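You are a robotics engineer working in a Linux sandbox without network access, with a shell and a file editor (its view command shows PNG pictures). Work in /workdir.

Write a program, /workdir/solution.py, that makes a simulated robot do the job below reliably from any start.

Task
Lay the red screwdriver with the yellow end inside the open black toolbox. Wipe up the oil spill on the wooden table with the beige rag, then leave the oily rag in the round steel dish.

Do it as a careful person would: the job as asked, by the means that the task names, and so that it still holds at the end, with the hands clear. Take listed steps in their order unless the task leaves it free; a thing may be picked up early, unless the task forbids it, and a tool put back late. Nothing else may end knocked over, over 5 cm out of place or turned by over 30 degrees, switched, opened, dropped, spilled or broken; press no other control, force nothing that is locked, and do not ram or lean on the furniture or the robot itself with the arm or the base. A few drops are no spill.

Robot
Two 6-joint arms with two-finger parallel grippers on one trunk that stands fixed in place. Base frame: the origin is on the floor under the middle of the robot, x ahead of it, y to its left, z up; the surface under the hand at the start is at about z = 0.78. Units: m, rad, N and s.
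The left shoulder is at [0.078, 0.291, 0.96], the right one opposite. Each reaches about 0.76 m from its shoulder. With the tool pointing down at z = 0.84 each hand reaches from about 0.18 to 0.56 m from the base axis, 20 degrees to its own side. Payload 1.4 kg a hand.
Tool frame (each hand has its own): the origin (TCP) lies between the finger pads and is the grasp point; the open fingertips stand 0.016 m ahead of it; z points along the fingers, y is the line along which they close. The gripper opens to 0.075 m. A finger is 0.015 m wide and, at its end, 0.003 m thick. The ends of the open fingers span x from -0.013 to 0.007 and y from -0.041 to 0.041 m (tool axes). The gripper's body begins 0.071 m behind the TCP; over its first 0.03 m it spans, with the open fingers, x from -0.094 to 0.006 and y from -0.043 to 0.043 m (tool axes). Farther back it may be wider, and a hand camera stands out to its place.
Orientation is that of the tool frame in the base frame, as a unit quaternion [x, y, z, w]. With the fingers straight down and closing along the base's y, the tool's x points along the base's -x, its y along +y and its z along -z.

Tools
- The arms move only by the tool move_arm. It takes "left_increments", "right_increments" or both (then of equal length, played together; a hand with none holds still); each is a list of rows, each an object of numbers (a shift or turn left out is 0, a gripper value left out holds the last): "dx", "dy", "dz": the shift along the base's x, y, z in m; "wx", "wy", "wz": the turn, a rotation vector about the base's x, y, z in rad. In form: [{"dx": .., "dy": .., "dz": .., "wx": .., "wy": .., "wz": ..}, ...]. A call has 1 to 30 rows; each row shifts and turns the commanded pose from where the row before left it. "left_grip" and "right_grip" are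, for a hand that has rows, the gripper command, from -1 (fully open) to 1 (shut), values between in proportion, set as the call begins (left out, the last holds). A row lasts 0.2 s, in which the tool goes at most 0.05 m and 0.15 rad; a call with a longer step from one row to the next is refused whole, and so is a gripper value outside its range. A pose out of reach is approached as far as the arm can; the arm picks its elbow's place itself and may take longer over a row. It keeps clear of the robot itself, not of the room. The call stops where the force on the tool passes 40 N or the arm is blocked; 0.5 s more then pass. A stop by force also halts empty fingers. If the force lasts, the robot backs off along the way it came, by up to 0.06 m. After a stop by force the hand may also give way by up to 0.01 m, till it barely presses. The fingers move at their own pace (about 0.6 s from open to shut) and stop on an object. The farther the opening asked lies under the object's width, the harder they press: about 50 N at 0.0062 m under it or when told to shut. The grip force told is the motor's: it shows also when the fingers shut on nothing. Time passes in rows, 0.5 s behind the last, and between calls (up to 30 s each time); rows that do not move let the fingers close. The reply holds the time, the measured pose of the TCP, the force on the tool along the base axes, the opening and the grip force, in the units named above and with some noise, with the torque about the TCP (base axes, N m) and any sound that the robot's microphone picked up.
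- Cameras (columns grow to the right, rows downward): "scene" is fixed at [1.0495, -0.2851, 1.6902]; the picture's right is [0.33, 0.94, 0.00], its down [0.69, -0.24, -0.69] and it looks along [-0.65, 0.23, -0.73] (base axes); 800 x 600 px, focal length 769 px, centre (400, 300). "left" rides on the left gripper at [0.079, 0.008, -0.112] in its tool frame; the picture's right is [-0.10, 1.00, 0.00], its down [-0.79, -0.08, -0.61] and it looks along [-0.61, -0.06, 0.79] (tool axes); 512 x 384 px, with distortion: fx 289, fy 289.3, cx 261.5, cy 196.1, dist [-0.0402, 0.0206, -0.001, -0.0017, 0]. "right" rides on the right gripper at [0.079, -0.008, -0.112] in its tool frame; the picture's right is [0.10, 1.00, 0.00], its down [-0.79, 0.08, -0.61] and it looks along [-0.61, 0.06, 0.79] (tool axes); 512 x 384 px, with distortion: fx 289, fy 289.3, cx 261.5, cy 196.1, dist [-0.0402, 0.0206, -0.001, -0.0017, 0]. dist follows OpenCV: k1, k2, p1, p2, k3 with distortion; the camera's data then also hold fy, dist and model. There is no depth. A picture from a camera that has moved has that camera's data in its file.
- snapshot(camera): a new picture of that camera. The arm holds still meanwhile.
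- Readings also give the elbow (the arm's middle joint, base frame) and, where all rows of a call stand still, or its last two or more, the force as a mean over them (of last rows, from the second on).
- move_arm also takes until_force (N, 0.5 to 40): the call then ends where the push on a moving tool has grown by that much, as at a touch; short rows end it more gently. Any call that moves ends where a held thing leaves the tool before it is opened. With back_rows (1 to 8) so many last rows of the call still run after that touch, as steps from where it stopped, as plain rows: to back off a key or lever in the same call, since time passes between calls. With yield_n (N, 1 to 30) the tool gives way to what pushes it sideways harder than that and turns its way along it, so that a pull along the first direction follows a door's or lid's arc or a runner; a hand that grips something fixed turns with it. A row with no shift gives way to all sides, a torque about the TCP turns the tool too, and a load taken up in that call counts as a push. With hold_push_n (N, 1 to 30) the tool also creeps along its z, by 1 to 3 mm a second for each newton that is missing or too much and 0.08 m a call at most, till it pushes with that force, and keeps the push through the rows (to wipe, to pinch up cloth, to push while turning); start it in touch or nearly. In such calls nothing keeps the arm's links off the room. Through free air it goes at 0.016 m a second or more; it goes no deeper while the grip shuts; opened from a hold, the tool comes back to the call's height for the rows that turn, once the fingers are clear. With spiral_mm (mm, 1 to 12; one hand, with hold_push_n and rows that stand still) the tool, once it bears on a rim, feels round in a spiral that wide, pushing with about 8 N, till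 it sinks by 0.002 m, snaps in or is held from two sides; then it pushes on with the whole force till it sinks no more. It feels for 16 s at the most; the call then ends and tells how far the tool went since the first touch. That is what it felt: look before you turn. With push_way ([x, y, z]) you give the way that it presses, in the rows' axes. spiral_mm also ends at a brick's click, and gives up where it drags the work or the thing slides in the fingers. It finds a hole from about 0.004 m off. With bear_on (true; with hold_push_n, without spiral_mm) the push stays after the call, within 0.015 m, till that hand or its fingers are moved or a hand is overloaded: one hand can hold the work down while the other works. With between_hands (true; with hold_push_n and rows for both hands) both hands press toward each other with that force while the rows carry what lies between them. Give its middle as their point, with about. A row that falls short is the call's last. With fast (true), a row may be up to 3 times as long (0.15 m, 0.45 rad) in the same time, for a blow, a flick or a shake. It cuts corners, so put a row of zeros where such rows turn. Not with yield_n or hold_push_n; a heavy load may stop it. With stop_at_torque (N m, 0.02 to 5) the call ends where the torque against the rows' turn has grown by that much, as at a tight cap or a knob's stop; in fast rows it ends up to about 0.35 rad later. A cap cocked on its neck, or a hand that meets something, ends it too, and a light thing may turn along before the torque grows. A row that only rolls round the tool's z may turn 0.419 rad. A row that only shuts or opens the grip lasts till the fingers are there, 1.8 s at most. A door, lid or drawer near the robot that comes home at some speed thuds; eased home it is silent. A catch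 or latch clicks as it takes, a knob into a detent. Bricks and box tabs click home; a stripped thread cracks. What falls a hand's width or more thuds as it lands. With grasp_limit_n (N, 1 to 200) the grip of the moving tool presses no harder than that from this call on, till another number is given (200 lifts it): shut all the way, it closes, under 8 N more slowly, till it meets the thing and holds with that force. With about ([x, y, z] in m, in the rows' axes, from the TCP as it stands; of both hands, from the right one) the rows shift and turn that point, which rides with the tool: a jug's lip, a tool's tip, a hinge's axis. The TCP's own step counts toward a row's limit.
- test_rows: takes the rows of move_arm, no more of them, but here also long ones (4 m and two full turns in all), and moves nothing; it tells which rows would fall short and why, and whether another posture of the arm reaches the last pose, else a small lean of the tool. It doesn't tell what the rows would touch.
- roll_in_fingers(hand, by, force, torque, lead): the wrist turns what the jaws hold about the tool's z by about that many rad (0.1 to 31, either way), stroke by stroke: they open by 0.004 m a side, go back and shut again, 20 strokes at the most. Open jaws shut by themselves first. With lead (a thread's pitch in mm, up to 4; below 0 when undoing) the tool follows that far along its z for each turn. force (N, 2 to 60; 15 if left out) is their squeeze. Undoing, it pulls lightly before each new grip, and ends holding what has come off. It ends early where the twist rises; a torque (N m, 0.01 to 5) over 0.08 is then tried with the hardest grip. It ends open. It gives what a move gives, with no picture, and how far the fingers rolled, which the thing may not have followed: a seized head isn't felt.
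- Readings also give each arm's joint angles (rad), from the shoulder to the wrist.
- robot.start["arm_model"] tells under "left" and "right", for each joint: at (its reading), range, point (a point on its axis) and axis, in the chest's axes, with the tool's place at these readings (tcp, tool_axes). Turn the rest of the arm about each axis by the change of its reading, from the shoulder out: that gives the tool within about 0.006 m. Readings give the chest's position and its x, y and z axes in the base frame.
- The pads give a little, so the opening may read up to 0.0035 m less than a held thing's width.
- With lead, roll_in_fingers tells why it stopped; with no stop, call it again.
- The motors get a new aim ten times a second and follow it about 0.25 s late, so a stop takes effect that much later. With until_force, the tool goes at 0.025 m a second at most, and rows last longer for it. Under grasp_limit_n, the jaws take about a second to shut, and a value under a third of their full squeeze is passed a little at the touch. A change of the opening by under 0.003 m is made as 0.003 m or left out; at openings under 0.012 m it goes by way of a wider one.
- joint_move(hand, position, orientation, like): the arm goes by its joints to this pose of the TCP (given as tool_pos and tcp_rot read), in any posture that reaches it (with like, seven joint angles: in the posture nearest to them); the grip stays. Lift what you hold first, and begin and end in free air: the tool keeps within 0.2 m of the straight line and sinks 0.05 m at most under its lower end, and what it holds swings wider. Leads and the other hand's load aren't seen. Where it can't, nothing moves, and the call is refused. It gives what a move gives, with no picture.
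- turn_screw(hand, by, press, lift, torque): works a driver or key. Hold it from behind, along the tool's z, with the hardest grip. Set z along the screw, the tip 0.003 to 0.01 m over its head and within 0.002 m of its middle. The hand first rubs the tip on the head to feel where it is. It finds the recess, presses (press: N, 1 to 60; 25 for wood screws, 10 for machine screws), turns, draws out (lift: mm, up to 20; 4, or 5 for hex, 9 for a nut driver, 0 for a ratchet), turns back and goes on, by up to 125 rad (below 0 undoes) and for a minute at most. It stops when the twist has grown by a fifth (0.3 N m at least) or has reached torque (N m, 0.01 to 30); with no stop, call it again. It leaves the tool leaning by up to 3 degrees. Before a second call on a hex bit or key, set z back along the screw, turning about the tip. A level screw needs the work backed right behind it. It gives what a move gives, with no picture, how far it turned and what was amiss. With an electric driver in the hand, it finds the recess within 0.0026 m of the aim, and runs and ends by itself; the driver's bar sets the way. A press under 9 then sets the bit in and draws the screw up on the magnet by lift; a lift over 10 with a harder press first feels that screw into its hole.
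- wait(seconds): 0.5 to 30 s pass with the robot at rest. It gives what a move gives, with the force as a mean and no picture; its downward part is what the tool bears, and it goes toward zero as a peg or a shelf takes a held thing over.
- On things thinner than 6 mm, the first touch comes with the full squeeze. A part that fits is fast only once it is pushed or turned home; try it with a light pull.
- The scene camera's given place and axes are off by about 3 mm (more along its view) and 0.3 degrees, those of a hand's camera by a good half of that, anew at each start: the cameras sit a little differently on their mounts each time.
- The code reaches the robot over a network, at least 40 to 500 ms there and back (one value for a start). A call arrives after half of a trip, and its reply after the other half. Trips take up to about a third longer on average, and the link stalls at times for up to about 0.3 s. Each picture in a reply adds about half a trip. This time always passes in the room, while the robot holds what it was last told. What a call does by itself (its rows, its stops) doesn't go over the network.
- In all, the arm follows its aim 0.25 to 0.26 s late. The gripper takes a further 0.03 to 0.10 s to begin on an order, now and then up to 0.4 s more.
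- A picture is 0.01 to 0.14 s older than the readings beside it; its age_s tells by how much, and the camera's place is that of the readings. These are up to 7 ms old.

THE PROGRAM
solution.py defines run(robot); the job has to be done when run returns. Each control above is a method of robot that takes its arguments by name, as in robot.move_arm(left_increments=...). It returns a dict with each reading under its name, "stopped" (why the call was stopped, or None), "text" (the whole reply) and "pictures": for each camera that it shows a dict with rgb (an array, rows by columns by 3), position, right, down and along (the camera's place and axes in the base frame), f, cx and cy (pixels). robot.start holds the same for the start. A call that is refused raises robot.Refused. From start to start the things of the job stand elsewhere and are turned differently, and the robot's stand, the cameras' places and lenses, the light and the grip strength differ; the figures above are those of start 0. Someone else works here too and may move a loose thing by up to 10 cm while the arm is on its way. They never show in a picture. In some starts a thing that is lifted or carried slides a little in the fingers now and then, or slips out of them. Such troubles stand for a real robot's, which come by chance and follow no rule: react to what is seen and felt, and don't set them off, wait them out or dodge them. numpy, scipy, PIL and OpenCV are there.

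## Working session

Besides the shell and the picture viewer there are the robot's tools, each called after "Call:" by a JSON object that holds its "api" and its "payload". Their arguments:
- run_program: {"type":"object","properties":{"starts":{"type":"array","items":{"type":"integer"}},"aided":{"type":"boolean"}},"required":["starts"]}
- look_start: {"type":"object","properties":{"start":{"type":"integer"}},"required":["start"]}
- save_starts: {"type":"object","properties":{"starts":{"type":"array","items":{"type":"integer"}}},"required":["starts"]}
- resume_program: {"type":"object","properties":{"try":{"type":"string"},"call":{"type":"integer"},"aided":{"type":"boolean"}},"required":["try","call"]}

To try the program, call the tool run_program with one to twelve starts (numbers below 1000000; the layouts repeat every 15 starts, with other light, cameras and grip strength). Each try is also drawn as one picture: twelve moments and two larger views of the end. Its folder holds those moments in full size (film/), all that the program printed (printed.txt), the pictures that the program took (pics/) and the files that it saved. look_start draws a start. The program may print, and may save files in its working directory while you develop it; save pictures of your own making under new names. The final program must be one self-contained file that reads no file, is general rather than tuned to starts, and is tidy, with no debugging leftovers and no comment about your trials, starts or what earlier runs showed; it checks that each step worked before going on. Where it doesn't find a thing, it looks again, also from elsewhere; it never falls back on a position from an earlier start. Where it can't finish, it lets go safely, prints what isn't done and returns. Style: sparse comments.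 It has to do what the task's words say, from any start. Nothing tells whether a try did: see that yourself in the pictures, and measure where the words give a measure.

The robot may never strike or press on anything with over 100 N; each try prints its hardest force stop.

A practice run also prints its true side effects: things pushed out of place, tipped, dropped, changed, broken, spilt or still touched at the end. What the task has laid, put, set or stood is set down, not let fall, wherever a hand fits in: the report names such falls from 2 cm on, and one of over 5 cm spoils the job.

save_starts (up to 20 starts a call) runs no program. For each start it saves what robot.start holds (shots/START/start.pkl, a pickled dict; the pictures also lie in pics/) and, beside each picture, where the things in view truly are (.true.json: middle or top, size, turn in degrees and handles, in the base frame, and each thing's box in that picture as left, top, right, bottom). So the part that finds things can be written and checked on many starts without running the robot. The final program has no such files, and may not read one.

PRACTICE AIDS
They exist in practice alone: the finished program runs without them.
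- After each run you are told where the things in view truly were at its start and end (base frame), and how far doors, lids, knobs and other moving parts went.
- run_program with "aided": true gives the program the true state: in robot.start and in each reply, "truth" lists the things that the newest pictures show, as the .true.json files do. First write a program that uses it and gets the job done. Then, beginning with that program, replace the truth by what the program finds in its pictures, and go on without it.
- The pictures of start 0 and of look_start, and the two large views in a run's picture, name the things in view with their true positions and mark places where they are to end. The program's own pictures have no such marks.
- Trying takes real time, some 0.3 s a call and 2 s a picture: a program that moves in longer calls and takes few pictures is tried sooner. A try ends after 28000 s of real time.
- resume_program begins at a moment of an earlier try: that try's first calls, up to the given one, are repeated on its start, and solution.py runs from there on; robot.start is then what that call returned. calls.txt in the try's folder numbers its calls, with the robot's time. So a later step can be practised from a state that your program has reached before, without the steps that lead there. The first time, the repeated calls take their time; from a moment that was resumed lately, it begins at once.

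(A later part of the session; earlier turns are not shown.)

```bash
cd /workdir && cat src/p2.py
```

```text
# Vision. Colours are log ratios, taken relative to the wood in the same picture.

def blur(image, sigma):
    return cv2.GaussianBlur(image.astype(np.float32), (0, 0), sigma)


def ramp(value, zero, one):
    return np.clip((value - zero) / (one - zero), 0, 1)


def morph(mask, operation, size):
    disc = cv2.getStructuringElement(cv2.MORPH_ELLIPSE, (size, size))
    return cv2.morphologyEx(mask.astype(np.uint8), operation, disc) > 0


def blobs(mask, least):
    labels, count = ndimage.label(mask)
    sizes = np.bincount(labels.ravel())
    return [labels == i for i in range(1, count + 1) if sizes[i] >= least]


def lattice(low, high, cell):
    spans = [np.arange(a, b + cell / 2, cell) for a, b in zip(low, high)]
    return np.stack(np.meshgrid(*spans, indexing="ij"), -1)


def correlate(image, kernel):
    return cv2.filter2D(image.astype(np.float32), -1, kernel.astype(np.float32),
                        borderType=cv2.BORDER_CONSTANT)


class View:
    """One picture with its camera, its colour maps and the pixels that the robot leaves free."""

    def __init__(self, name, picture, hands, wood_colours):
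        self.name = name
        self.rgb = np.asarray(picture["rgb"])
        self.place = np.array(picture["position"], float)
        self.axes = np.array([picture[key] for key in ("right", "down", "along")], float).T
        self.focal = np.array([picture["f"], picture.get("fy", picture["f"])], float)
        self.middle = np.array([picture["cx"], picture["cy"]], float)
        self.dist = np.array(picture.get("dist", np.zeros(5)), float)
        self.free = ~self.robot_mask(hands)
        red, green, blue = np.moveaxis(np.log(blur(self.rgb, 1.5) + 2), -1, 0)
        maps = np.stack([red - green, green - blue, green])
        wood_colours.append(self.wood_colour(maps))
        self.red, self.yellow, self.light = maps - np.median(wood_colours, 0)[:, None, None]

    def wood_colour(self, maps):
        """The reddest of the brownish colours that cover much of the table."""
        ground = lattice((0.17, -0.5), (0.85, 0.45), 0.005)
        colours = np.stack([self.sample(layer, ground, TABLE) for layer in maps])
        red, yellow, light = colours
        brown = self.sees(ground, TABLE) & (yellow > 0.17) & (yellow < 0.55) & (light > 3.7)
        counts, bins = np.histogram(red[brown], 64, (-0.06, 0.26))
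        counts = ndimage.gaussian_filter1d(counts.astype(float), 1.5)
        peaks = (counts == ndimage.maximum_filter1d(counts, 11)) & (counts > 0.25 * counts.max())
        if not peaks.any():
            return np.array([0.09, 0.3, 4.4])
        return np.median(colours[:, brown & (np.abs(red - bins[1:][peaks][-1]) < 0.02)], 1)

    def project(self, points):
        local = (points - self.place) @ self.axes
        flat = local[..., :2] / np.maximum(local[..., 2:], 0.01)
        square = np.minimum((flat ** 2).sum(-1, keepdims=True), 2)
        pixels = flat * (1 + self.dist[0] * square + self.dist[1] * square ** 2)
        return pixels * self.focal + self.middle, local[..., 2] > 0.01

    def on_plane(self, mask, z):
        flat = (np.argwhere(mask)[:, ::-1] - self.middle) / self.focal
        flat = cv2.undistortPoints(flat[:, None], np.eye(3), self.dist)[:, 0]
        rays = at_height(flat, 1) @ self.axes.T
        return self.place[:2] + rays[:, :2] * (z - self.place[2]) / np.minimum(rays[:, 2:], -0.01)

    def sample(self, image, xy, z):
        pixels, ahead = self.project(at_height(xy, z))
        pixels = np.clip(pixels, -9, 9999).astype(np.float32)
        return ahead * cv2.remap(image.astype(np.float32), pixels, None, cv2.INTER_LINEAR)

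    def sees(self, xy, z):
        return self.sample(self.free, xy, z) > 0.99

    def hull(self, points):
        mask = np.zeros(self.rgb.shape[:2], np.uint8)
        pixels, ahead = self.project(points)
        if ahead.sum() > 2:
            cv2.fillConvexPoly(mask, cv2.convexHull(pixels[ahead].astype(np.int32)), 1)
        return mask > 0

    def robot_mask(self, hands):
        mask = np.zeros(self.rgb.shape[:2], bool)
        ball = 0.045 * unit(np.array([p for p in product((-1, 0, 1), repeat=3) if any(p)], float))
        for hand, (pose, width, load) in hands.items():
            parts = [finger_outline(width, -1), finger_outline(width, 1), PALM + [0.002, 0, 0.003]]
            mask |= self.hull(to_base(pose, (load[:, None] + 0.35 * ball).reshape(-1, 3)))
            if hand == self.name:
                for part in parts:
                    mask |= self.hull(to_base(pose, part))
                continue
            for part in (np.vstack(parts), np.vstack([PALM, HAND_CAMERA + ball / 2])):
                mask |= self.hull(to_base(pose, part))
            root, elbow, knuckle, wrist, motor = posture(hand, pose)[1]
            palm = to_base(pose, PALM).mean(0)
            for ends in ((root, elbow), (elbow, knuckle), (knuckle, wrist, motor, palm)):
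                mask |= self.hull(np.vstack([end + ball for end in ends]))
        return morph(mask, cv2.MORPH_DILATE, 7 if self.name == "scene" else 15)

    def box_mask(self, box):
        corners = np.array(list(product((-1, 1), repeat=2)))
        rim, foot = (from_box(box, corners * (half + 0.015)) for half in (BOX_RIM, BOX_FOOT))
        rim, foot = at_height(rim, BOX_TOP), at_height(foot, TABLE)
        lid = rim[2:] + at_height(0.12 * heading(box.yaw), 0.27)
        mask = np.zeros(self.rgb.shape[:2], bool)
        for solid in (np.vstack([rim, foot]), np.vstack([rim[2:], lid, lid - 0.42 * UP])):
            mask |= self.hull(np.vstack([np.linspace(a, b, 20) for a in solid for b in solid]))
        return mask

    def wood(self):
        return (ramp(self.red, -0.055, -0.025) * ramp(self.yellow, -0.19, -0.09)
                * ramp(self.light, -1.3, -0.7))

    def steel(self):
        return ramp(self.yellow, -0.1, -0.17) * ramp(self.light, -1.6, -1.1)

    def cloth(self):
        red = blur(self.red, 1.5)
        return ((red < -0.032) & (red > -0.13) & (self.yellow > -0.15) & (self.light > -1.5)
                & (self.yellow < 0.05 - 0.12 * self.light) & (red < 0.4 * self.yellow - 0.012)
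                & self.free)


def find_box(views, before=None):
    """Fit the outlines of the box's rim and foot to where the wood ends."""
    cell = 0.004
    ground = lattice((0.1, -1.1), (1.1, 0.5), cell)
    evidence = {BOX_TOP: 0, TABLE: 0}
    for view, z in product(views, evidence):
        spread, weight = (1.2, 1.0) if view.name == "scene" else (4.0, 1.5)
        seen = morph(view.sees(ground, z), cv2.MORPH_ERODE, 5)
        if view.name != "scene":
            seen &= norm(ground - view.place[:2]) < 0.5
        wood = view.sample(view.wood(), ground, z)
        edges = [blur(slope * seen, spread) for slope in np.gradient(wood)]
        bare = morph((wood > 0.8) & seen, cv2.MORPH_ERODE, 2 * int(1.7 * spread) + 1)
        evidence[z] = evidence[z] + weight * np.stack(edges + [bare])
    window = lattice((-0.3, -0.4), (0.3, 0.4), cell)
    best, found = 4.0, None
    for yaw in np.radians(np.arange(-24, 25)):
        local = window @ plane_turn(yaw)
        score = -15 * abs(yaw)
        if before is not None:
            score = -40 * abs(yaw - before.yaw) - 60 * norm(ground - before.centre)
        for z, half in ((BOX_TOP, BOX_RIM), (TABLE, BOX_FOOT)):
            beyond = np.abs(local) - half
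            sides = ramp(np.abs(beyond), cell, 0) * (beyond[..., ::-1] < -0.015) * np.sign(local)
            sides[..., 0] = np.minimum(sides[..., 0], 0)
            normals = sides @ plane_turn(yaw).T
            kernels = [normals[..., 0], normals[..., 1], -0.03 * (z > TABLE) * (beyond < 0).all(-1)]
            score = score + sum(map(correlate, evidence[z], kernels))
        if score.max() > best:
            best, found = score.max(), Box(ground.reshape(-1, 2)[score.argmax()], yaw)
    return found


def refit_near_rim(view, box, place):
    """Shift the box to where a hand above it sees the rim next to the robot."""
    along = in_box(box, place)[1]
    strip = lattice((-BOX_RIM[0] - 0.035, along - 0.07), (-BOX_RIM[0] + 0.035, along + 0.07), 0.001)
    ground = from_box(box, strip)
    seen = view.sees(ground, BOX_TOP)
    wood = view.sample(view.wood(), ground, BOX_TOP)
    drop = ((wood[:-6] - wood[6:]) * (seen[:-6] & seen[6:])).sum(1)
    drop = ndimage.gaussian_filter1d(drop, 2)
    if drop.max() < 15:
        return box
    return Box(from_box(box, [strip[drop.argmax() + 3, 0, 0] + BOX_RIM[0], 0]), box.yaw)


def box_clutter(views, box, places):
    """From 0 where the box's floor shows bare at the places to 1 where tools lie."""
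    floor = lattice(-BOX_FOOT, BOX_FOOT, 0.004)
    ground = from_box(box, floor)
    total, weight = 0.07, 0.1
    for view in views:
        eye = in_box(box, view.place)
        at_rim = floor + (eye - floor) * (BOX_TOP - TABLE) / (view.place[2] - TABLE)
        seen = view.sees(ground, DRIVER_AXIS) & (np.abs(at_rim) < BOX_RIM - 0.02).all(-1)
        grey = np.log(blur(view.rgb.max(-1), 1.2) + 15)
        slope = np.hypot(*np.gradient(blur(view.sample(grey, ground, DRIVER_AXIS), 0.7)))
        total, weight = total + seen * ramp(slope, 0.03, 0.1), weight + seen
    inner = (np.abs(floor) < BOX_FOOT - 0.025).all(-1)
    cells = np.moveaxis(in_box(box, places) + BOX_FOOT, -1, 0) / 0.004
    return ndimage.map_coordinates(blur(np.where(inner, total / weight, 0.2), 2.5), cells, cval=1)


def find_driver(view):
    """The grip point on the handle and the way to the tip; no axis if the yellow end is hidden."""
    bright = view.red + view.light > -0.75
    red = morph((view.red > 0.4) & (view.yellow < 0.35) & bright, cv2.MORPH_CLOSE, 5)
    yellow = (view.yellow > 0.55) & (view.red > -0.08) & (view.red < 0.4) & bright
    near_yellow = morph(morph(yellow, cv2.MORPH_OPEN, 3), cv2.MORPH_DILATE, 11)
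    best, found = 0, None
    for blob in blobs(red, 25):
        points = view.on_plane(blob, DRIVER_AXIS)
        centre = points.mean(0)
        width, length = sorted(cv2.minAreaRect(points.astype(np.float32))[1])
        if norm(centre - shoulder("right")[:2]) > 0.66 or width > 0.06 or length > 0.19:
            continue
        score, driver = width * length, Driver(centre, None)
        seam = morph(blob, cv2.MORPH_DILATE, 11) & near_yellow
        if seam.sum() > 20 and length > 0.035 and width > 0.012:
            joint = view.on_plane(seam, DRIVER_AXIS).mean(0)
            away = points - joint
            axis = unit((away * norm(away)[:, None] ** 2).sum(0))
            score, driver = score + 1, Driver(joint + 0.011 * axis, axis)
        if score > best:
            best, found = score, driver
    return found


def find_dish(view, near=None, least=0.45):
    """The middle of a ring of steel with no bare wood inside it."""
    cell = 0.002
    low, high = ((0.05, -0.3), (0.85, 0.7)) if near is None else (near - 0.22, near + 0.22)
    ground = lattice(low, high, cell)
    steel = view.sample(view.steel() * view.free, ground, DISH_TOP)
    wood = view.sample(view.wood() * view.free, ground, DISH_TOP)
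    seen = morph(view.sees(ground, DISH_TOP), cv2.MORPH_ERODE, 5)
    window = lattice((-0.09, -0.09), (0.09, 0.09), cell) + 1e-9
    radius = norm(window)
    ring = ramp(np.abs(radius - DISH_RADIUS), 0.009, 0.002) * cell / (2 * np.pi * DISH_RADIUS)
    score = -sum(correlate(slope * seen, ring * unit(window)[..., i])
                 for i, slope in enumerate(np.gradient(steel)))
    inside = radius < DISH_RADIUS - 0.008
    score = blur(score - 2 * correlate(wood, inside / inside.sum()), 1)
    return Dish(ground.reshape(-1, 2)[score.argmax()]) if score.max() > least else None


def table_patches(view, mask, box, z, least):
    """The parts of a pixel mask that lie on the open table, largest first."""
    cell = 0.002
    ground = lattice((0.12, -0.25), (0.98, 0.62), cell)
    free = view.free & ~view.box_mask(box)
    seen = view.sample(free, ground, z) > 0.99
    edge = morph(~seen, cv2.MORPH_DILATE, 5)
    patches = [Patch(ground[blob].mean(0), ground[blob], blob.sum() * cell ** 2,
                     (blob & edge).sum() < 0.5 * np.sqrt(blob.sum()))
               for blob in blobs((view.sample(mask, ground, z) > 0.5) & seen, least / cell ** 2)]
    near = [patch for patch in patches if norm(patch.centre - shoulder("left")[:2]) < 0.82]
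    return sorted(near, key=lambda patch: -patch.area)


def rag_mask(view):
    size = 5 if view.name == "scene" else 9
    mask = morph(morph(view.cloth(), cv2.MORPH_OPEN, size), cv2.MORPH_CLOSE, 2 * size + 1)
    return ndimage.binary_fill_holes(mask)


def find_rag(view, box):
    patches = table_patches(view, rag_mask(view), box, RAG_LEVEL, 0.004)
    return patches[0] if patches else None


def overhang(view, box, dish):
    """The share of the outline of rag and dish together that no rim could hold."""
    filled = morph(rag_mask(view) | (view.steel() > 0.5), cv2.MORPH_CLOSE, 9)
    for patch in table_patches(view, filled, box, DISH_TOP, 0.008):
        points = patch.points[patch.points[:, 0] > STAND_FRONT + 0.02][::3]
        if (norm(points - dish.centre) < 0.02).any():
            centres = lattice(dish.centre - 0.024, dish.centre + 0.024, 0.004).reshape(-1, 1, 2)
            return (norm(points - centres) > DISH_RADIUS + 0.006).mean(1).min()
    return 1.0


def bare_table(view, box):
    return view.free & ~view.box_mask(box) & ~morph(rag_mask(view), cv2.MORPH_DILATE, 5)


def oil_tint(view, surround):
    """How much yellower each pixel is than wood would be in that place and shade."""
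    rows, columns = np.indices(surround.shape) / 400
    shade = np.clip(view.light, -1.5, 0.5)
    terms = np.stack([np.ones_like(rows), rows, columns, rows ** 2, columns ** 2,
                      rows * columns, np.exp(-shade)], -1)
    tint = view.yellow - 1.5 * blur(view.red, 1.5)
    known, values = terms[surround][::5], tint[surround][::5]
    keep = values < np.percentile(values, 80)
    for _ in range(5):
        fit = np.linalg.lstsq(known[keep], values[keep], rcond=None)[0]
        keep = np.abs(values - known @ fit) < 0.05
    return tint - terms @ fit


def find_oil(view, box, near=None, least=0.001):
    """Patches of oil, glints included, anywhere in reach or around a given place."""
    plain = bare_table(view, box) & (view.light > -1.3) & (view.red < 0.07)
    centre, radius = (shoulder("left")[:2] + [0.42, -0.1], 0.3) if near is None else (near, 0.14)
    around = norm(view.on_plane(np.ones_like(plain), TABLE) - centre).reshape(plain.shape) < radius
    surround = plain & around & (view.wood() > 0.3)
    if surround.sum() < 1000:
        return []
    tint = oil_tint(view, surround)
    oily = plain & around & (tint > 0.085) & (tint < 0.5) & (view.red > -0.07)
    oily = morph(oily, cv2.MORPH_OPEN, 3 if view.name == "scene" else 5)
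    glints = morph(view.light > 0.55, cv2.MORPH_DILATE, 7) & morph(oily, cv2.MORPH_CLOSE, 31)
    oily = ndimage.binary_fill_holes(oily | glints)
    return table_patches(view, oily, box, TABLE, least)
```

```bash
cd /workdir && cat src/p3.py
```

```text
# Motion. The joints are soft, so a touch is made by aiming a little beyond the surface.

class Trouble(Exception):
    """A step went wrong and may be tried again."""


def spaced(path, stride):
    """The path, cut into steps that one row can take."""
    steps = np.diff(path, axis=0)
    effort = np.maximum(norm(steps[:, :3]) / stride, norm(steps[:, 3:]) / 0.115) + 1e-9
    rows = np.r_[0, np.cumsum(effort)]
    marks = np.linspace(0, rows[-1], int(rows[-1]) + 2)
    return np.stack([np.interp(marks, rows, column) for column in path.T], -1)


def crowding(gap):
    return np.where(gap > -0.003, 10 * ramp(gap, 0.035, -0.003) ** 2, np.inf)


def aimed(hand, targets, focus, swerves):
    """Poses, with their costs, that bring a point of the tool frame onto one of the targets."""
    index, lean, swerve = np.array(list(product(range(len(targets)), np.arange(-0.3, 0.8, 0.04),
                                                swerves))).T
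    targets = np.asarray(targets)[index.astype(int)]
    out = bearing(hand, targets)
    poses = np.column_stack([targets, lean[:, None] * heading(out - np.pi / 2), out + swerve])
    return shifted(poses, -axes_of(poses) @ focus), 3 * np.abs(lean) + np.abs(swerve)


def astride(centres, alongs, pitches):
    """Poses, with their costs, whose fingers close across a level rod at one of the centres."""
    centre, along, pitch, roll = map(np.array, zip(*product(centres, alongs, pitches,
                                                            np.linspace(-0.42, 0.42, 13))))
    along = at_height(along, 0)
    across = np.cross(along, UP)
    plumb = np.stack([along, across, np.broadcast_to(-UP, along.shape)], -1)
    axes = turn(roll[:, None] * along) @ turn(pitch[:, None] * across) @ plumb
    return pose_of(at_height(centre, DRIVER_AXIS), axes), 5 * pitch ** 2 + 25 * roll ** 2


class Hand:
    def __init__(self, rig, name):
        self.rig, self.name = rig, name
        self.aim = self.pose
        self.load = NO_LOAD
        self.chosen = self.taken_at = None
        self.least = 0
        self.shunned = []

    @property
    def pose(self):
        state = self.rig.state
        axes = Rotation.from_quat(state[f"{self.name}_tcp_rot"]).as_matrix()
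        return pose_of(np.array(state[f"{self.name}_tool_pos"]), axes)

    @property
    def width(self):
        return self.rig.state[f"{self.name}_grip_width"]

    @property
    def holding(self):
        return self.taken_at is not None

    def gap(self, poses, width, load):
        return clearance(self.name, poses, width, load, self.rig.box, self.rig.dish)

    def play(self, path, width=None):
        axes = axes_of(path)
        turns = Rotation.from_matrix(axes[1:] @ np.swapaxes(axes[:-1], 1, 2)).as_rotvec()
        steps = np.hstack([np.diff(path[:, :3], axis=0), turns]).tolist()
        order = {f"{self.name}_increments":
                 [dict(zip(("dx", "dy", "dz", "wx", "wy", "wz"), step)) for step in steps]}
        if width is not None:
            order[f"{self.name}_grip"] = float(np.clip(1 - 2 * width / FULL_OPEN, -1, 1))
        reply = self.rig.state = self.rig.robot.move_arm(**order)
        stop = reply["stopped"] or ("out of reach" in reply["text"] and "out of reach")
        self.aim = self.pose if stop else path[-1]
        if self.holding and self.width < self.least:
            self.load, self.taken_at, self.chosen = NO_LOAD, None, None
            raise Trouble(f"the {self.name} hand lost its hold")
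        if stop:
            raise Trouble(f"the {self.name} arm stopped: {stop}")

    def follow(self, poses, stride=0.035, width=None):
        path = spaced(np.vstack([self.aim, poses]), stride)
        for first in range(0, len(path) - 1, 30):
            self.play(path[first:first + 31], width)

    def grip(self, width):
        self.play(np.tile(self.aim, (5, 1)), width)

    def above(self, pose, height=HOVER):
        return leaned(self.name, shifted(pose, height * UP))

    def choose(self, poses, cost, width, load=NO_LOAD, sweep=STILL):
        """The cheapest pose that the arm can come down to and sweep about from with room."""
        cost = cost + 0.4 * np.abs(poses[:, 5] - self.aim[5])
        for pose in self.shunned:
            cost += 3 * ramp(norm((poses - pose) * [10, 10, 10, 1, 1, 1]), 0.4, 0)
        fit = reachable(self.name, shifted(poses[:, None], sweep)).all(1)
        poses, cost = poses[fit], cost[fit]
        if fit.any():
            cost = cost + crowding(self.gap(shifted(poses[:, None], sweep), width, load).min(1))
            best = np.argsort(cost)[:150]
            poses, above = poses[best], self.above(poses[best])
            cost = cost[best] + crowding(self.gap(above, width, load))
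            cost[~reachable(self.name, above)] += 20
        if not np.isfinite(cost).any():
            raise Trouble(f"the {self.name} hand has no room there")
        self.chosen = poses[cost.argmin()]
        return self.chosen

    def eased(self, corners, width):
        """The way through the corners, bent away from what stands near, and the room it lacks."""
        nominal = spaced(np.array(corners), 0.012)
        count = np.arange(len(nominal))
        taper = ramp(np.minimum(count, count[::-1]), 0, 3)[:, None]
        first, last = self.gap(nominal[[0, -1]], width, self.load)
        wanted = np.minimum(0.035, np.minimum(first + 0.003 * count, last + 0.003 * count[::-1]))
        probes = 0.006 * np.vstack([np.eye(3), -np.eye(3)])
        shift = np.zeros((len(nominal), 3))
        for _ in range(20):
            path = leaned(self.name, shifted(nominal, shift))
            lack = np.maximum(wanted - self.gap(path, width, self.load), 0)
            if lack.max() < 0.003:
                break
            gaps = self.gap(shifted(path[:, None], probes), width, self.load)
            push = lack[:, None] * (gaps[:, :3] - gaps[:, 3:]) / 0.012
            shift = np.clip(shift + taper * ndimage.gaussian_filter1d(push, 1.5, 0), -0.06, 0.06)
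        return path, lack.max()

    def travel(self, goal, width=None):
        """Rise off the table and go to the goal, directly or else over everything."""
        if self.aim[2] < TABLE + HOVER:
            self.follow(self.above(self.aim), 0.02)
        goal = leaned(self.name, goal)
        widest = max(self.width, width or 0)
        ways = [self.eased([self.aim, goal], widest)]
        for height in (TRAVEL - 0.02, TRAVEL + 0.03):
            if ways[-1][1] > 0.005:
                tops = [shifted(end, (height - end[2]) * UP) for end in (self.aim, goal)]
                ways.append(self.eased([self.aim, *tops, goal], widest))
        path, lack = min(ways, key=lambda way: way[1])
        if lack > 0.025:
            raise Trouble(f"the {self.name} hand has no free way")
        self.follow(path, width=width)
        if norm(self.pose[:3] - goal[:3]) > 0.015:
            self.aim = self.pose
            self.follow(goal)

    def slide_clear(self, low, high):
        """Shift the hand, between these bounds, to where it and its load have room."""
        shifts = lattice(low, high, 0.015).reshape(-1, 3)
        poses = leaned(self.name, shifted(self.aim, shifts[:, None] * [[0.6], [1.0]]))
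        room = np.minimum(self.gap(poses, self.width, self.load), 0.025).sum(1)
        self.follow(poses[(room - 0.1 * norm(shifts[:, :2])).argmax()], 0.03)

    def unfold(self):
        if self.gap(self.aim, self.width, NO_LOAD) < 0.005:
            self.slide_clear((0, -0.045, 0), (0.06, 0.045, 0.03))

    def viewpoint(self, place, distance):
        """A pose from which the hand's camera has a free line of sight to the place."""
        sight = HAND_CAMERA + np.linspace(0.1, 1, 10)[:, None] * distance * [-0.39, 0, 0.92]
        poses, cost = aimed(self.name, [at_height(place, RAG_LEVEL)], sight[-1],
                            np.linspace(-1.8, 1.8, 13))
        return self.choose(poses, cost, FULL_OPEN, sight[:-2])

    def take(self, pose, least, most):
        """Shut the fingers and check that something of the right thickness is between them."""
        self.grip(0)
        if not least < self.width < most:
            self.release()
            raise Trouble(f"the {self.name} hand missed its hold")
        self.taken_at, self.least = pose, 0.6 * least

    def release(self):
        self.load, self.taken_at = NO_LOAD, None
        self.grip(max(self.width + 0.014, 0.04))


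class Rig:
    """The robot, its latest readings and the things that its arms keep clear of."""

    def __init__(self, robot):
        self.robot, self.state = robot, robot.start
        self.box = self.dish = None
        self.wood_colours = {camera: [] for camera in ("scene", *SIDE)}
        self.left, self.right = Hand(self, "left"), Hand(self, "right")

    def view(self, camera, reply):
        hands = {hand.name: (hand.pose, hand.width, hand.load) for hand in (self.left, self.right)}
        return View(camera, reply["pictures"][camera], hands, self.wood_colours[camera])

    def look(self, camera):
        return self.view(camera, self.robot.snapshot(camera=camera))
```

```bash
cd /workdir && cat src/p4.py src/dbg.py src/only1.py
```

```text
# The job

LOOKOUTS = {
    "left": [(0.27, 0.33, -0.4), (0.36, 0.2, -0.2), (0.3, 0.1, -0.8), (0.44, 0.33, -0.3),
             (0.44, 0.1, 0.0), (0.3, 0.42, 0.2)],
    "right": [(0.27, -0.3, 0.4), (0.29, -0.38, 1.5), (0.29, -0.2, 1.5), (0.28, -0.05, 1.2),
              (0.28, -0.3, -1.4), (0.42, -0.03, 0.8)],
}


def strokes(radius):
    """Two crossing zigzags that cover a disc."""
    offsets = np.linspace(-radius, radius, int(2 * radius / 0.022) + 2)
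    zigzag = np.array([(offset, end * (-1) ** i * np.sqrt((radius + 0.015) ** 2 - offset ** 2))
                       for i, offset in enumerate(offsets) for end in (-1, 1)])
    return np.vstack([zigzag, zigzag[:, ::-1]])


def coil():
    """A sinking, narrowing spiral that winds a hanging cloth up under the hand."""
    done = np.linspace(0, 1, 61)
    round_ = 0.055 * ramp(done, 1, 0.6)[:, None] * heading(6 * np.pi * done)
    return np.column_stack([round_, 0.135 - 0.12 * done])


class Job(Rig):
    def __init__(self, robot):
        super().__init__(robot)
        self.surveyed, self.box_views = [], []
        self.spill = self.oil = None
        self.driver_laid = self.rag_laid = False

    def over_box(self, along, yaw):
        return upright(from_box(self.box, (-0.06, along)), TRAVEL, self.box.yaw + yaw)

    def lookouts(self, hand):
        poses = [upright(place, TRAVEL, yaw) for *place, yaw in LOOKOUTS[hand.name]]
        if hand is self.right and self.box is not None:
            poses[2:2] = map(self.over_box, (0.1, -0.08, -0.1), (1.5, 1.5, -1.5))
        return poses

    def park(self, hand):
        hand.travel(self.lookouts(hand)[0])
        return True

    def views(self, hand):
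        """Ever more views: from where the arms stand, from the survey, then from elsewhere."""
        yield from map(self.look, ("scene", hand.name))
        yield from self.surveyed
        for lookout in self.lookouts(hand):
            hand.travel(lookout)
            yield from map(self.look, (hand.name, "scene"))

    def views_past_rag(self, place):
        """Views of a place while the left hand holds the rag up beside it."""
        out, base = bearing("left", place), shoulder("left")[:2]
        spots = place + np.array([[0, 0.18], [0, -0.18], [-0.04, 0.23]]) @ plane_turn(out).T
        spots = base + unit(spots - base) * np.minimum(norm(spots - base), 0.48)[:, None]
        for spot in sorted(spots, key=lambda spot: spot[1] > 0.45):
            if to_box(self.box, at_height(spot, DISH_TOP)) > 0.1:
                self.left.travel(upright(spot, CARRY, out))
                yield [self.look("left"), self.look("scene")]

    def inspect(self, hand, place, distance):
        hand.travel(hand.viewpoint(place, distance), FULL_OPEN)
        return self.look(hand.name)

    def locate(self, hand, name, finder, distance, sure=lambda found: True):
        """Follow up each sighting of a thing till the hand's camera has it close and central."""
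        tried = []
        for found in map(finder, self.views(hand)):
            while found and all(norm(found.centre - place) > 0.03 for place in tried):
                tried.append(found.centre)
                try:
                    found = finder(self.inspect(hand, found.centre, distance))
                except Trouble:
                    break
                if found and sure(found) and norm(found.centre - tried[-1]) < 0.045:
                    return found
        raise Trouble(f"the {name} was not found")

    def survey(self):
        if not self.surveyed:
            self.surveyed = [self.view(camera, self.state) for camera in self.wood_colours]
            self.box, self.dish = find_box(self.surveyed), find_dish(self.surveyed[0])
        for hand in (self.left, self.right):
            hand.unfold()
            self.park(hand)
        self.surveyed += map(self.look, self.wood_colours)
        for *place, yaw in LOOKOUTS["right"][1:]:
            self.right.travel(upright(place, TRAVEL, yaw))
            self.surveyed += map(self.look, ("right", "scene"))
            self.box = find_box(self.surveyed)
            if self.box is not None:
                self.box_views = [view for view in self.surveyed if view.name == "scene"][-2:]
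                self.right.travel(self.over_box(-0.08, np.pi / 2))
                return self.check_box()
        return False

    def check_box(self):
        """From above the toolbox: take its exact place, and tell whether it stands as thought."""
        views = [self.look("right"), self.look("scene")]
        box = find_box(views, self.box)
        if box is not None and norm(box.centre - self.box.centre) > 0.03:
            self.box, self.box_views = box, views
            return False
        self.box = refit_near_rim(views[0], self.box, self.right.aim)
        self.box_views += views
        return True

    def boxed(self, driver):
        return bool(driver) and (np.abs(in_box(self.box, driver.centre)) < BOX_FOOT).all()

    def plan_grasp(self, driver):
        """Pose and opening; where room is short the fingers come askew and turn the handle."""
        hand = self.right
        centres = driver.centre + np.outer([0, 0.012, 0.024], driver.axis)
        alongs = [way * plane_turn(skew) @ driver.axis
                  for way in (1, -1) for skew in np.linspace(-0.66, 0.66, 7)]
        poses, cost = astride(centres, alongs, np.linspace(-0.6, 0.6, 13))
        skews = np.abs(axes_of(poses)[:, :2, 1] @ driver.axis)
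        cost += 12 * skews ** 2 + 2 * skews + 40 * norm(poses[:, :2] - driver.centre)
        level = BOX_FLOOR if self.boxed(driver) else TABLE
        grasp = hand.choose(grounded(poses, DRIVER_WIDTH, level), cost, 0.055)
        return grasp, 0.05 + 0.04 * abs(axes_of(grasp)[:2, 1] @ driver.axis)

    def see_driver(self):
        driver = find_driver(self.look("right"))
        if not driver or driver.axis is None:
            raise Trouble("the screwdriver is no longer under the hand")
        return driver

    def take_driver(self, driver):
        hand = self.right
        for _ in range(4):
            grasp, opening = self.plan_grasp(driver)
            hand.travel(hand.above(grasp), opening)
            planned, driver = driver, self.see_driver()
            if norm(driver.centre - planned.centre) < 0.012 and driver.axis @ planned.axis > 0.99:
                break
        else:
            raise Trouble("the hand could not be lined up with the screwdriver")
        grasp = shifted(grasp, at_height(driver.centre - planned.centre, 0))
        hand.follow(grasp, 0.014)
        if norm(self.see_driver().centre - driver.centre) > 0.02:
            raise Trouble("the screwdriver is not between the fingers")
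        hand.take(grasp, 0.012, 0.036)
        self.driver_laid = False
        axes = axes_of(grasp)
        along = unit(np.cross(axes[:, 1], UP))
        along *= np.sign(along[:2] @ driver.axis)
        span = DRIVER_SPAN + (driver.centre - grasp[:2]) @ driver.axis
        hand.load = np.outer(span, along @ axes) + [0, 0, 0.005]
        hand.slide_clear((-0.045, -0.03, HOVER), (0.045, 0.03, HOVER))

    def berth(self):
        """Where the held screwdriver can lie lengthwise in the box, on as few tools as may be."""
        hand, box = self.right, self.box
        spots = from_box(box, lattice((-0.09, -0.15), (0.0, 0.15), 0.01)[:, ::3].reshape(-1, 2))
        lengthwise = heading(box.yaw + np.pi / 2)
        body = hand.load[-1] - hand.load[0]
        poses, cost = astride(spots, [lengthwise, -lengthwise], [np.arctan(body[2] / body[0])])
        poses = grounded(poses, hand.width, BOX_FLOOR)
        cost += 8 * box_clutter(self.box_views, box, to_base(poses, hand.load)).mean(1)
        cost += 5 * np.abs(in_box(box, poses)[:, 1])
        return hand.choose(poses, cost, 0.04, hand.load)

    def lay_driver(self):
        hand = self.right
        for _ in range(3):
            hand.travel(hand.above(self.berth(), 0.185))
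            if self.check_box():
                break
        pose = self.berth()
        hand.travel(hand.above(pose))
        hand.follow(pose, 0.012)
        if hand.pose[2] > pose[2] + 0.03:
            raise Trouble("something is in the way in the toolbox")
        hand.release()
        self.driver_laid = True
        hand.follow(hand.above(pose), 0.02)

    def stow_driver(self):
        if not self.right.holding:
            driver = self.locate(self.right, "screwdriver", find_driver, 0.3,
                                 lambda found: found.axis is not None)
            if self.boxed(driver) and (self.driver_laid or len(self.right.shunned) > 2):
                return True
            self.take_driver(driver)
        self.lay_driver()
        return self.boxed(find_driver(self.look("right")))

    def find_spill(self):
        def largest(view):
            return next(iter(find_oil(view, self.box)), None)

        overviews = [view for view in self.surveyed if view.name == "scene"]
        whole = [patch for patch in map(largest, overviews) if patch and patch.whole]
        if whole:
            return max(whole, key=lambda patch: patch.area)
        return self.locate(self.left, "oil", largest, 0.27)

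    def oil_left(self, view):
        """The points of the spill that still show, and a mask of those that are out of sight."""
        spill = self.spill
        patches = [patch.points for patch in find_oil(view, self.box, spill.centre, 6e-5)
                   if norm(spill.points - patch.centre).min() < 0.035]
        hidden = view.sample(bare_table(view, self.box), spill.points[None], TABLE)[0] < 0.5
        return np.vstack([np.zeros((0, 2)), *patches]), hidden

    def track_dish(self, views, least=0.45):
        """Whether the dish shows; if it has been moved, its new place is taken."""
        for view in views:
            dish = find_dish(view, self.dish.centre, least)
            if dish:
                if norm(dish.centre - self.dish.centre) > 0.025:
                    self.dish = dish
                return True
        return False

    def take_rag(self):
        hand = self.left
        rag = self.locate(hand, "rag", lambda view: find_rag(view, self.box), 0.36)
        targets = rag.points[(np.round(rag.points / 0.002) % 7 == 0).all(1)]
        cover = (norm(targets[:, None] - rag.points) < 0.03).sum(1)
        poses, cost = aimed("left", at_height(targets, TABLE), TIP * UP, (-1, -0.5, 0, 0.5, 1))
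        fitness = 60 * norm(targets - rag.centre) + 10 * (1 - cover / cover.max())
        cost += np.repeat(fitness, len(poses) // len(targets)) + 20 * abs(axes_of(poses)[:, 2, 1])
        in_dish = norm(poses[:, :2] - self.dish.centre)[:, None] < DISH_RADIUS
        opening = 0.055 if norm(rag.centre - self.dish.centre) < DISH_RADIUS else FULL_OPEN
        pinch = hand.choose(grounded(poses, opening, np.where(in_dish, DISH_FLOOR, TABLE)),
                            cost, opening)
        hand.travel(hand.above(pinch), opening)
        view = self.look("left")
        seen = view.sees(rag.points[None], RAG_LEVEL)
        if view.sample(rag_mask(view), rag.points[None], RAG_LEVEL)[seen].sum() < 0.7 * seen.sum():
            raise Trouble("the rag is no longer there")
        hand.follow(pinch, 0.016)
        hand.take(pinch, 0.0015, 0.03)
        self.rag_laid = False
        self.lift_rag()

    def lift_rag(self):
        hand, base = self.left, shoulder("left")[:2]
        away = hand.aim[:2] - base
        hand.travel(upright(base + unit(away) * min(norm(away), 0.52), CARRY, hand.aim[5]))

    def wipe(self):
        hand = self.left
        centre, radius = cv2.minEnclosingCircle(self.oil.astype(np.float32))
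        track = spaced(at_height(centre + strokes(radius + 0.006), 0), 0.01)[:, :2]
        away = track - self.dish.centre
        track += unit(away) * np.maximum(DISH_RADIUS + 0.03 - norm(away), 0)[:, None]
        sweep = at_height(track - centre, 0)
        poses, cost = aimed("left", [at_height(centre, TABLE)], TIP * UP, np.linspace(-1.5, 1.5, 11))
        pose = hand.choose(grounded(poses, hand.width, TABLE), cost, hand.width,
                           sweep=sweep[ConvexHull(track).vertices])
        hand.travel(hand.above(pose, 0.15))
        hand.follow([hand.above(pose), pose], 0.025)
        hand.follow([*shifted(pose, sweep), pose], 0.022)
        self.lift_rag()
        unseen = True
        for views in self.views_past_rag(self.spill.centre):
            left, hidden = zip(*map(self.oil_left, views))
            self.oil, unseen = np.vstack(left), unseen & np.all(hidden, 0)
            if len(self.oil) or unseen.mean() < 0.1:
                break

    def lay_rag(self):
        hand = self.left
        if not any(map(self.track_dish, self.views_past_rag(self.dish.centre))):
            self.dish = next(filter(None, map(find_dish, self.views(hand))), self.dish)
        dish = None
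        while dish is not self.dish:
            dish = self.dish
            poses, cost = aimed("left", [at_height(dish.centre, DISH_TOP - 0.002)], 0 * UP,
                                np.linspace(-1.8, 1.8, 13))
            pose = hand.choose(poses, cost, hand.width, sweep=coil()[::3])
            hand.travel(hand.above(shifted(pose, coil()[0]), 0.02))
            self.track_dish([self.look("scene")])
        hand.follow([*shifted(pose, coil()), pose], 0.03)
        hand.release()
        self.rag_laid = True
        hand.follow(hand.above(pose, 0.09), 0.025)

    def clean_up(self):
        hand = self.left
        if self.spill is None:
            self.dish = self.locate(hand, "dish", find_dish, 0.27)
            self.spill = self.find_spill()
            self.oil = self.spill.points
        if not hand.holding:
            self.take_rag()
        for _ in range(3):
            if len(self.oil):
                self.track_dish([self.look("scene")])
                self.wipe()
        self.lay_rag()
        view = self.inspect(hand, self.dish.centre, 0.3)
        self.rag_laid = overhang(view, self.box, self.dish) < 0.1
        if not self.rag_laid:
            self.track_dish([view], 0.2)
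        self.oil = self.oil_left(self.inspect(hand, self.spill.centre, 0.27))[0]
        return self.rag_laid and not len(self.oil)

    def persist(self, hand, step, tries):
        for _ in range(tries):
            hand.chosen = None
            try:
                if step():
                    return True
            except (Trouble, self.robot.Refused) as trouble:
                print(f"Trying again: {trouble}.")
                if hand.chosen is not None:
                    hand.shunned.append(hand.chosen)
        return False

    def withdraw(self, hand):
        """Put back what the hand still holds and take the hand away."""
        if hand.holding:
            hand.travel(hand.above(hand.taken_at))
            hand.follow(hand.taken_at, 0.012)
            hand.release()
        return self.park(hand)

    def work(self, hand, step, tries):
        done = self.persist(hand, step, tries)
        self.persist(hand, lambda: self.withdraw(hand), 3)
        return done


def run(robot):
    job = Job(robot)
    if not job.persist(job.right, job.survey, 3):
        print("Not done: the toolbox was not found, so nothing was touched.")
        return
    if not job.work(job.right, job.stow_driver, 8):
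        print("Not done: the screwdriver is not in the toolbox.")
    job.work(job.left, job.clean_up, 6)
    if job.oil is None or len(job.oil):
        print("Not done: the oil is not all wiped up.")
    if not job.rag_laid:
        print("Not done: the rag is not in the dish.")


import json as _json, time as _time, traceback as _tb
np.set_printoptions(precision=3, suppress=True, linewidth=200)
_log = open("log.txt", "w"); _meta = []; _last = {}
def _say(*a): print(*a, file=_log, flush=True)
def _short(x):
    if isinstance(x, Patch): return f"Patch({x.centre} {x.area*1e4:.1f} {x.whole})"
    if isinstance(x, list): return "[" + " ".join(map(_short, x)) + "]"
    return str(x)
def _wrap(name):
    f = globals()[name]
    def g(*a, **k):
        t = _time.process_time(); r = f(*a, **k); _say(f"      {name} {getattr(a[0],'tag','')} -> {_short(r)} ({_time.process_time()-t:.1f}s)"); return r
    globals()[name] = g
for _n in "find_box refit_near_rim find_driver find_dish find_rag find_oil overhang".split(): _wrap(_n)
def _wrapm(cls, name):
    f = getattr(cls, name)
    def g(self, *a, **k):
        _say(f"== {name}"); return f(self, *a, **k)
    setattr(cls, name, g)
for _n in "survey take_driver lay_driver stow_driver take_rag wipe lay_rag clean_up withdraw locate".split(): _wrapm(Job, _n)
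_calls = [0]
class _Spy:
    def __init__(s, r): s.r = r; s.start = r.start; s.Refused = r.Refused
    def snapshot(s, **k): _calls[0] += 1; return s.r.snapshot(**k)
    def move_arm(s, **k): _calls[0] += 1; return s.r.move_arm(**k)
_play = Hand.play
def _p(self, path, width=None):
    try: _play(self, path, width)
    finally:
        r = self.rig.state
        extra = [l for l in r['text'].split('\n') if l and not l.startswith(('t:', 'left_', 'right_', 'chest', 'left joints', 'right joints'))]
        gap = self.gap(path, self.width, self.load).min()
        _say(f"{_calls[0]} t{r['t']} {self.name[0]} n{len(path)-1} to {path[-1]} err {np.round((self.pose-path[-1])[:3]*1000)} F {r[self.name+'_wrist_force']} w {self.width} gap {gap:.3f}", r['stopped'] or '', extra or '')
Hand.play = _p
_view = Rig.view
def _v(self, camera, reply):
    v = _view(self, camera, reply); v.tag = f"{_calls[0]:03d}_{camera}"
    _meta.append(dict(tag=v.tag, hands={h.name: [h.pose.tolist(), h.width, h.load.tolist()] for h in (self.left, self.right)},
                      box=self.box and [self.box.centre.tolist(), float(self.box.yaw)], dish=self.dish and self.dish.centre.tolist(),
                      spill=getattr(self, 'spill', None) and self.spill.centre.tolist()))
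    _json.dump(_meta, open("meta.json", "w"))
    for t in reply.get('truth', []):
        if t['name'] in ('rag', 'insulated flat screwdriver', 'steel parts dish') and _last.get(t['name']) != t.get('centre'):
            _last[t['name']] = t.get('centre'); _say("      truth", t['name'], t.get('centre'), t.get('yaw'), t.get('tilt'), t.get('corners', ''))
    return v
Rig.view = _v
_run = run
def run(robot):
    try: _run(_Spy(robot))
    except Exception: _say(_tb.format_exc()); raise
    print("calls", _calls[0], "cpu", round(_time.process_time()))
Job.clean_up = lambda self: True
```

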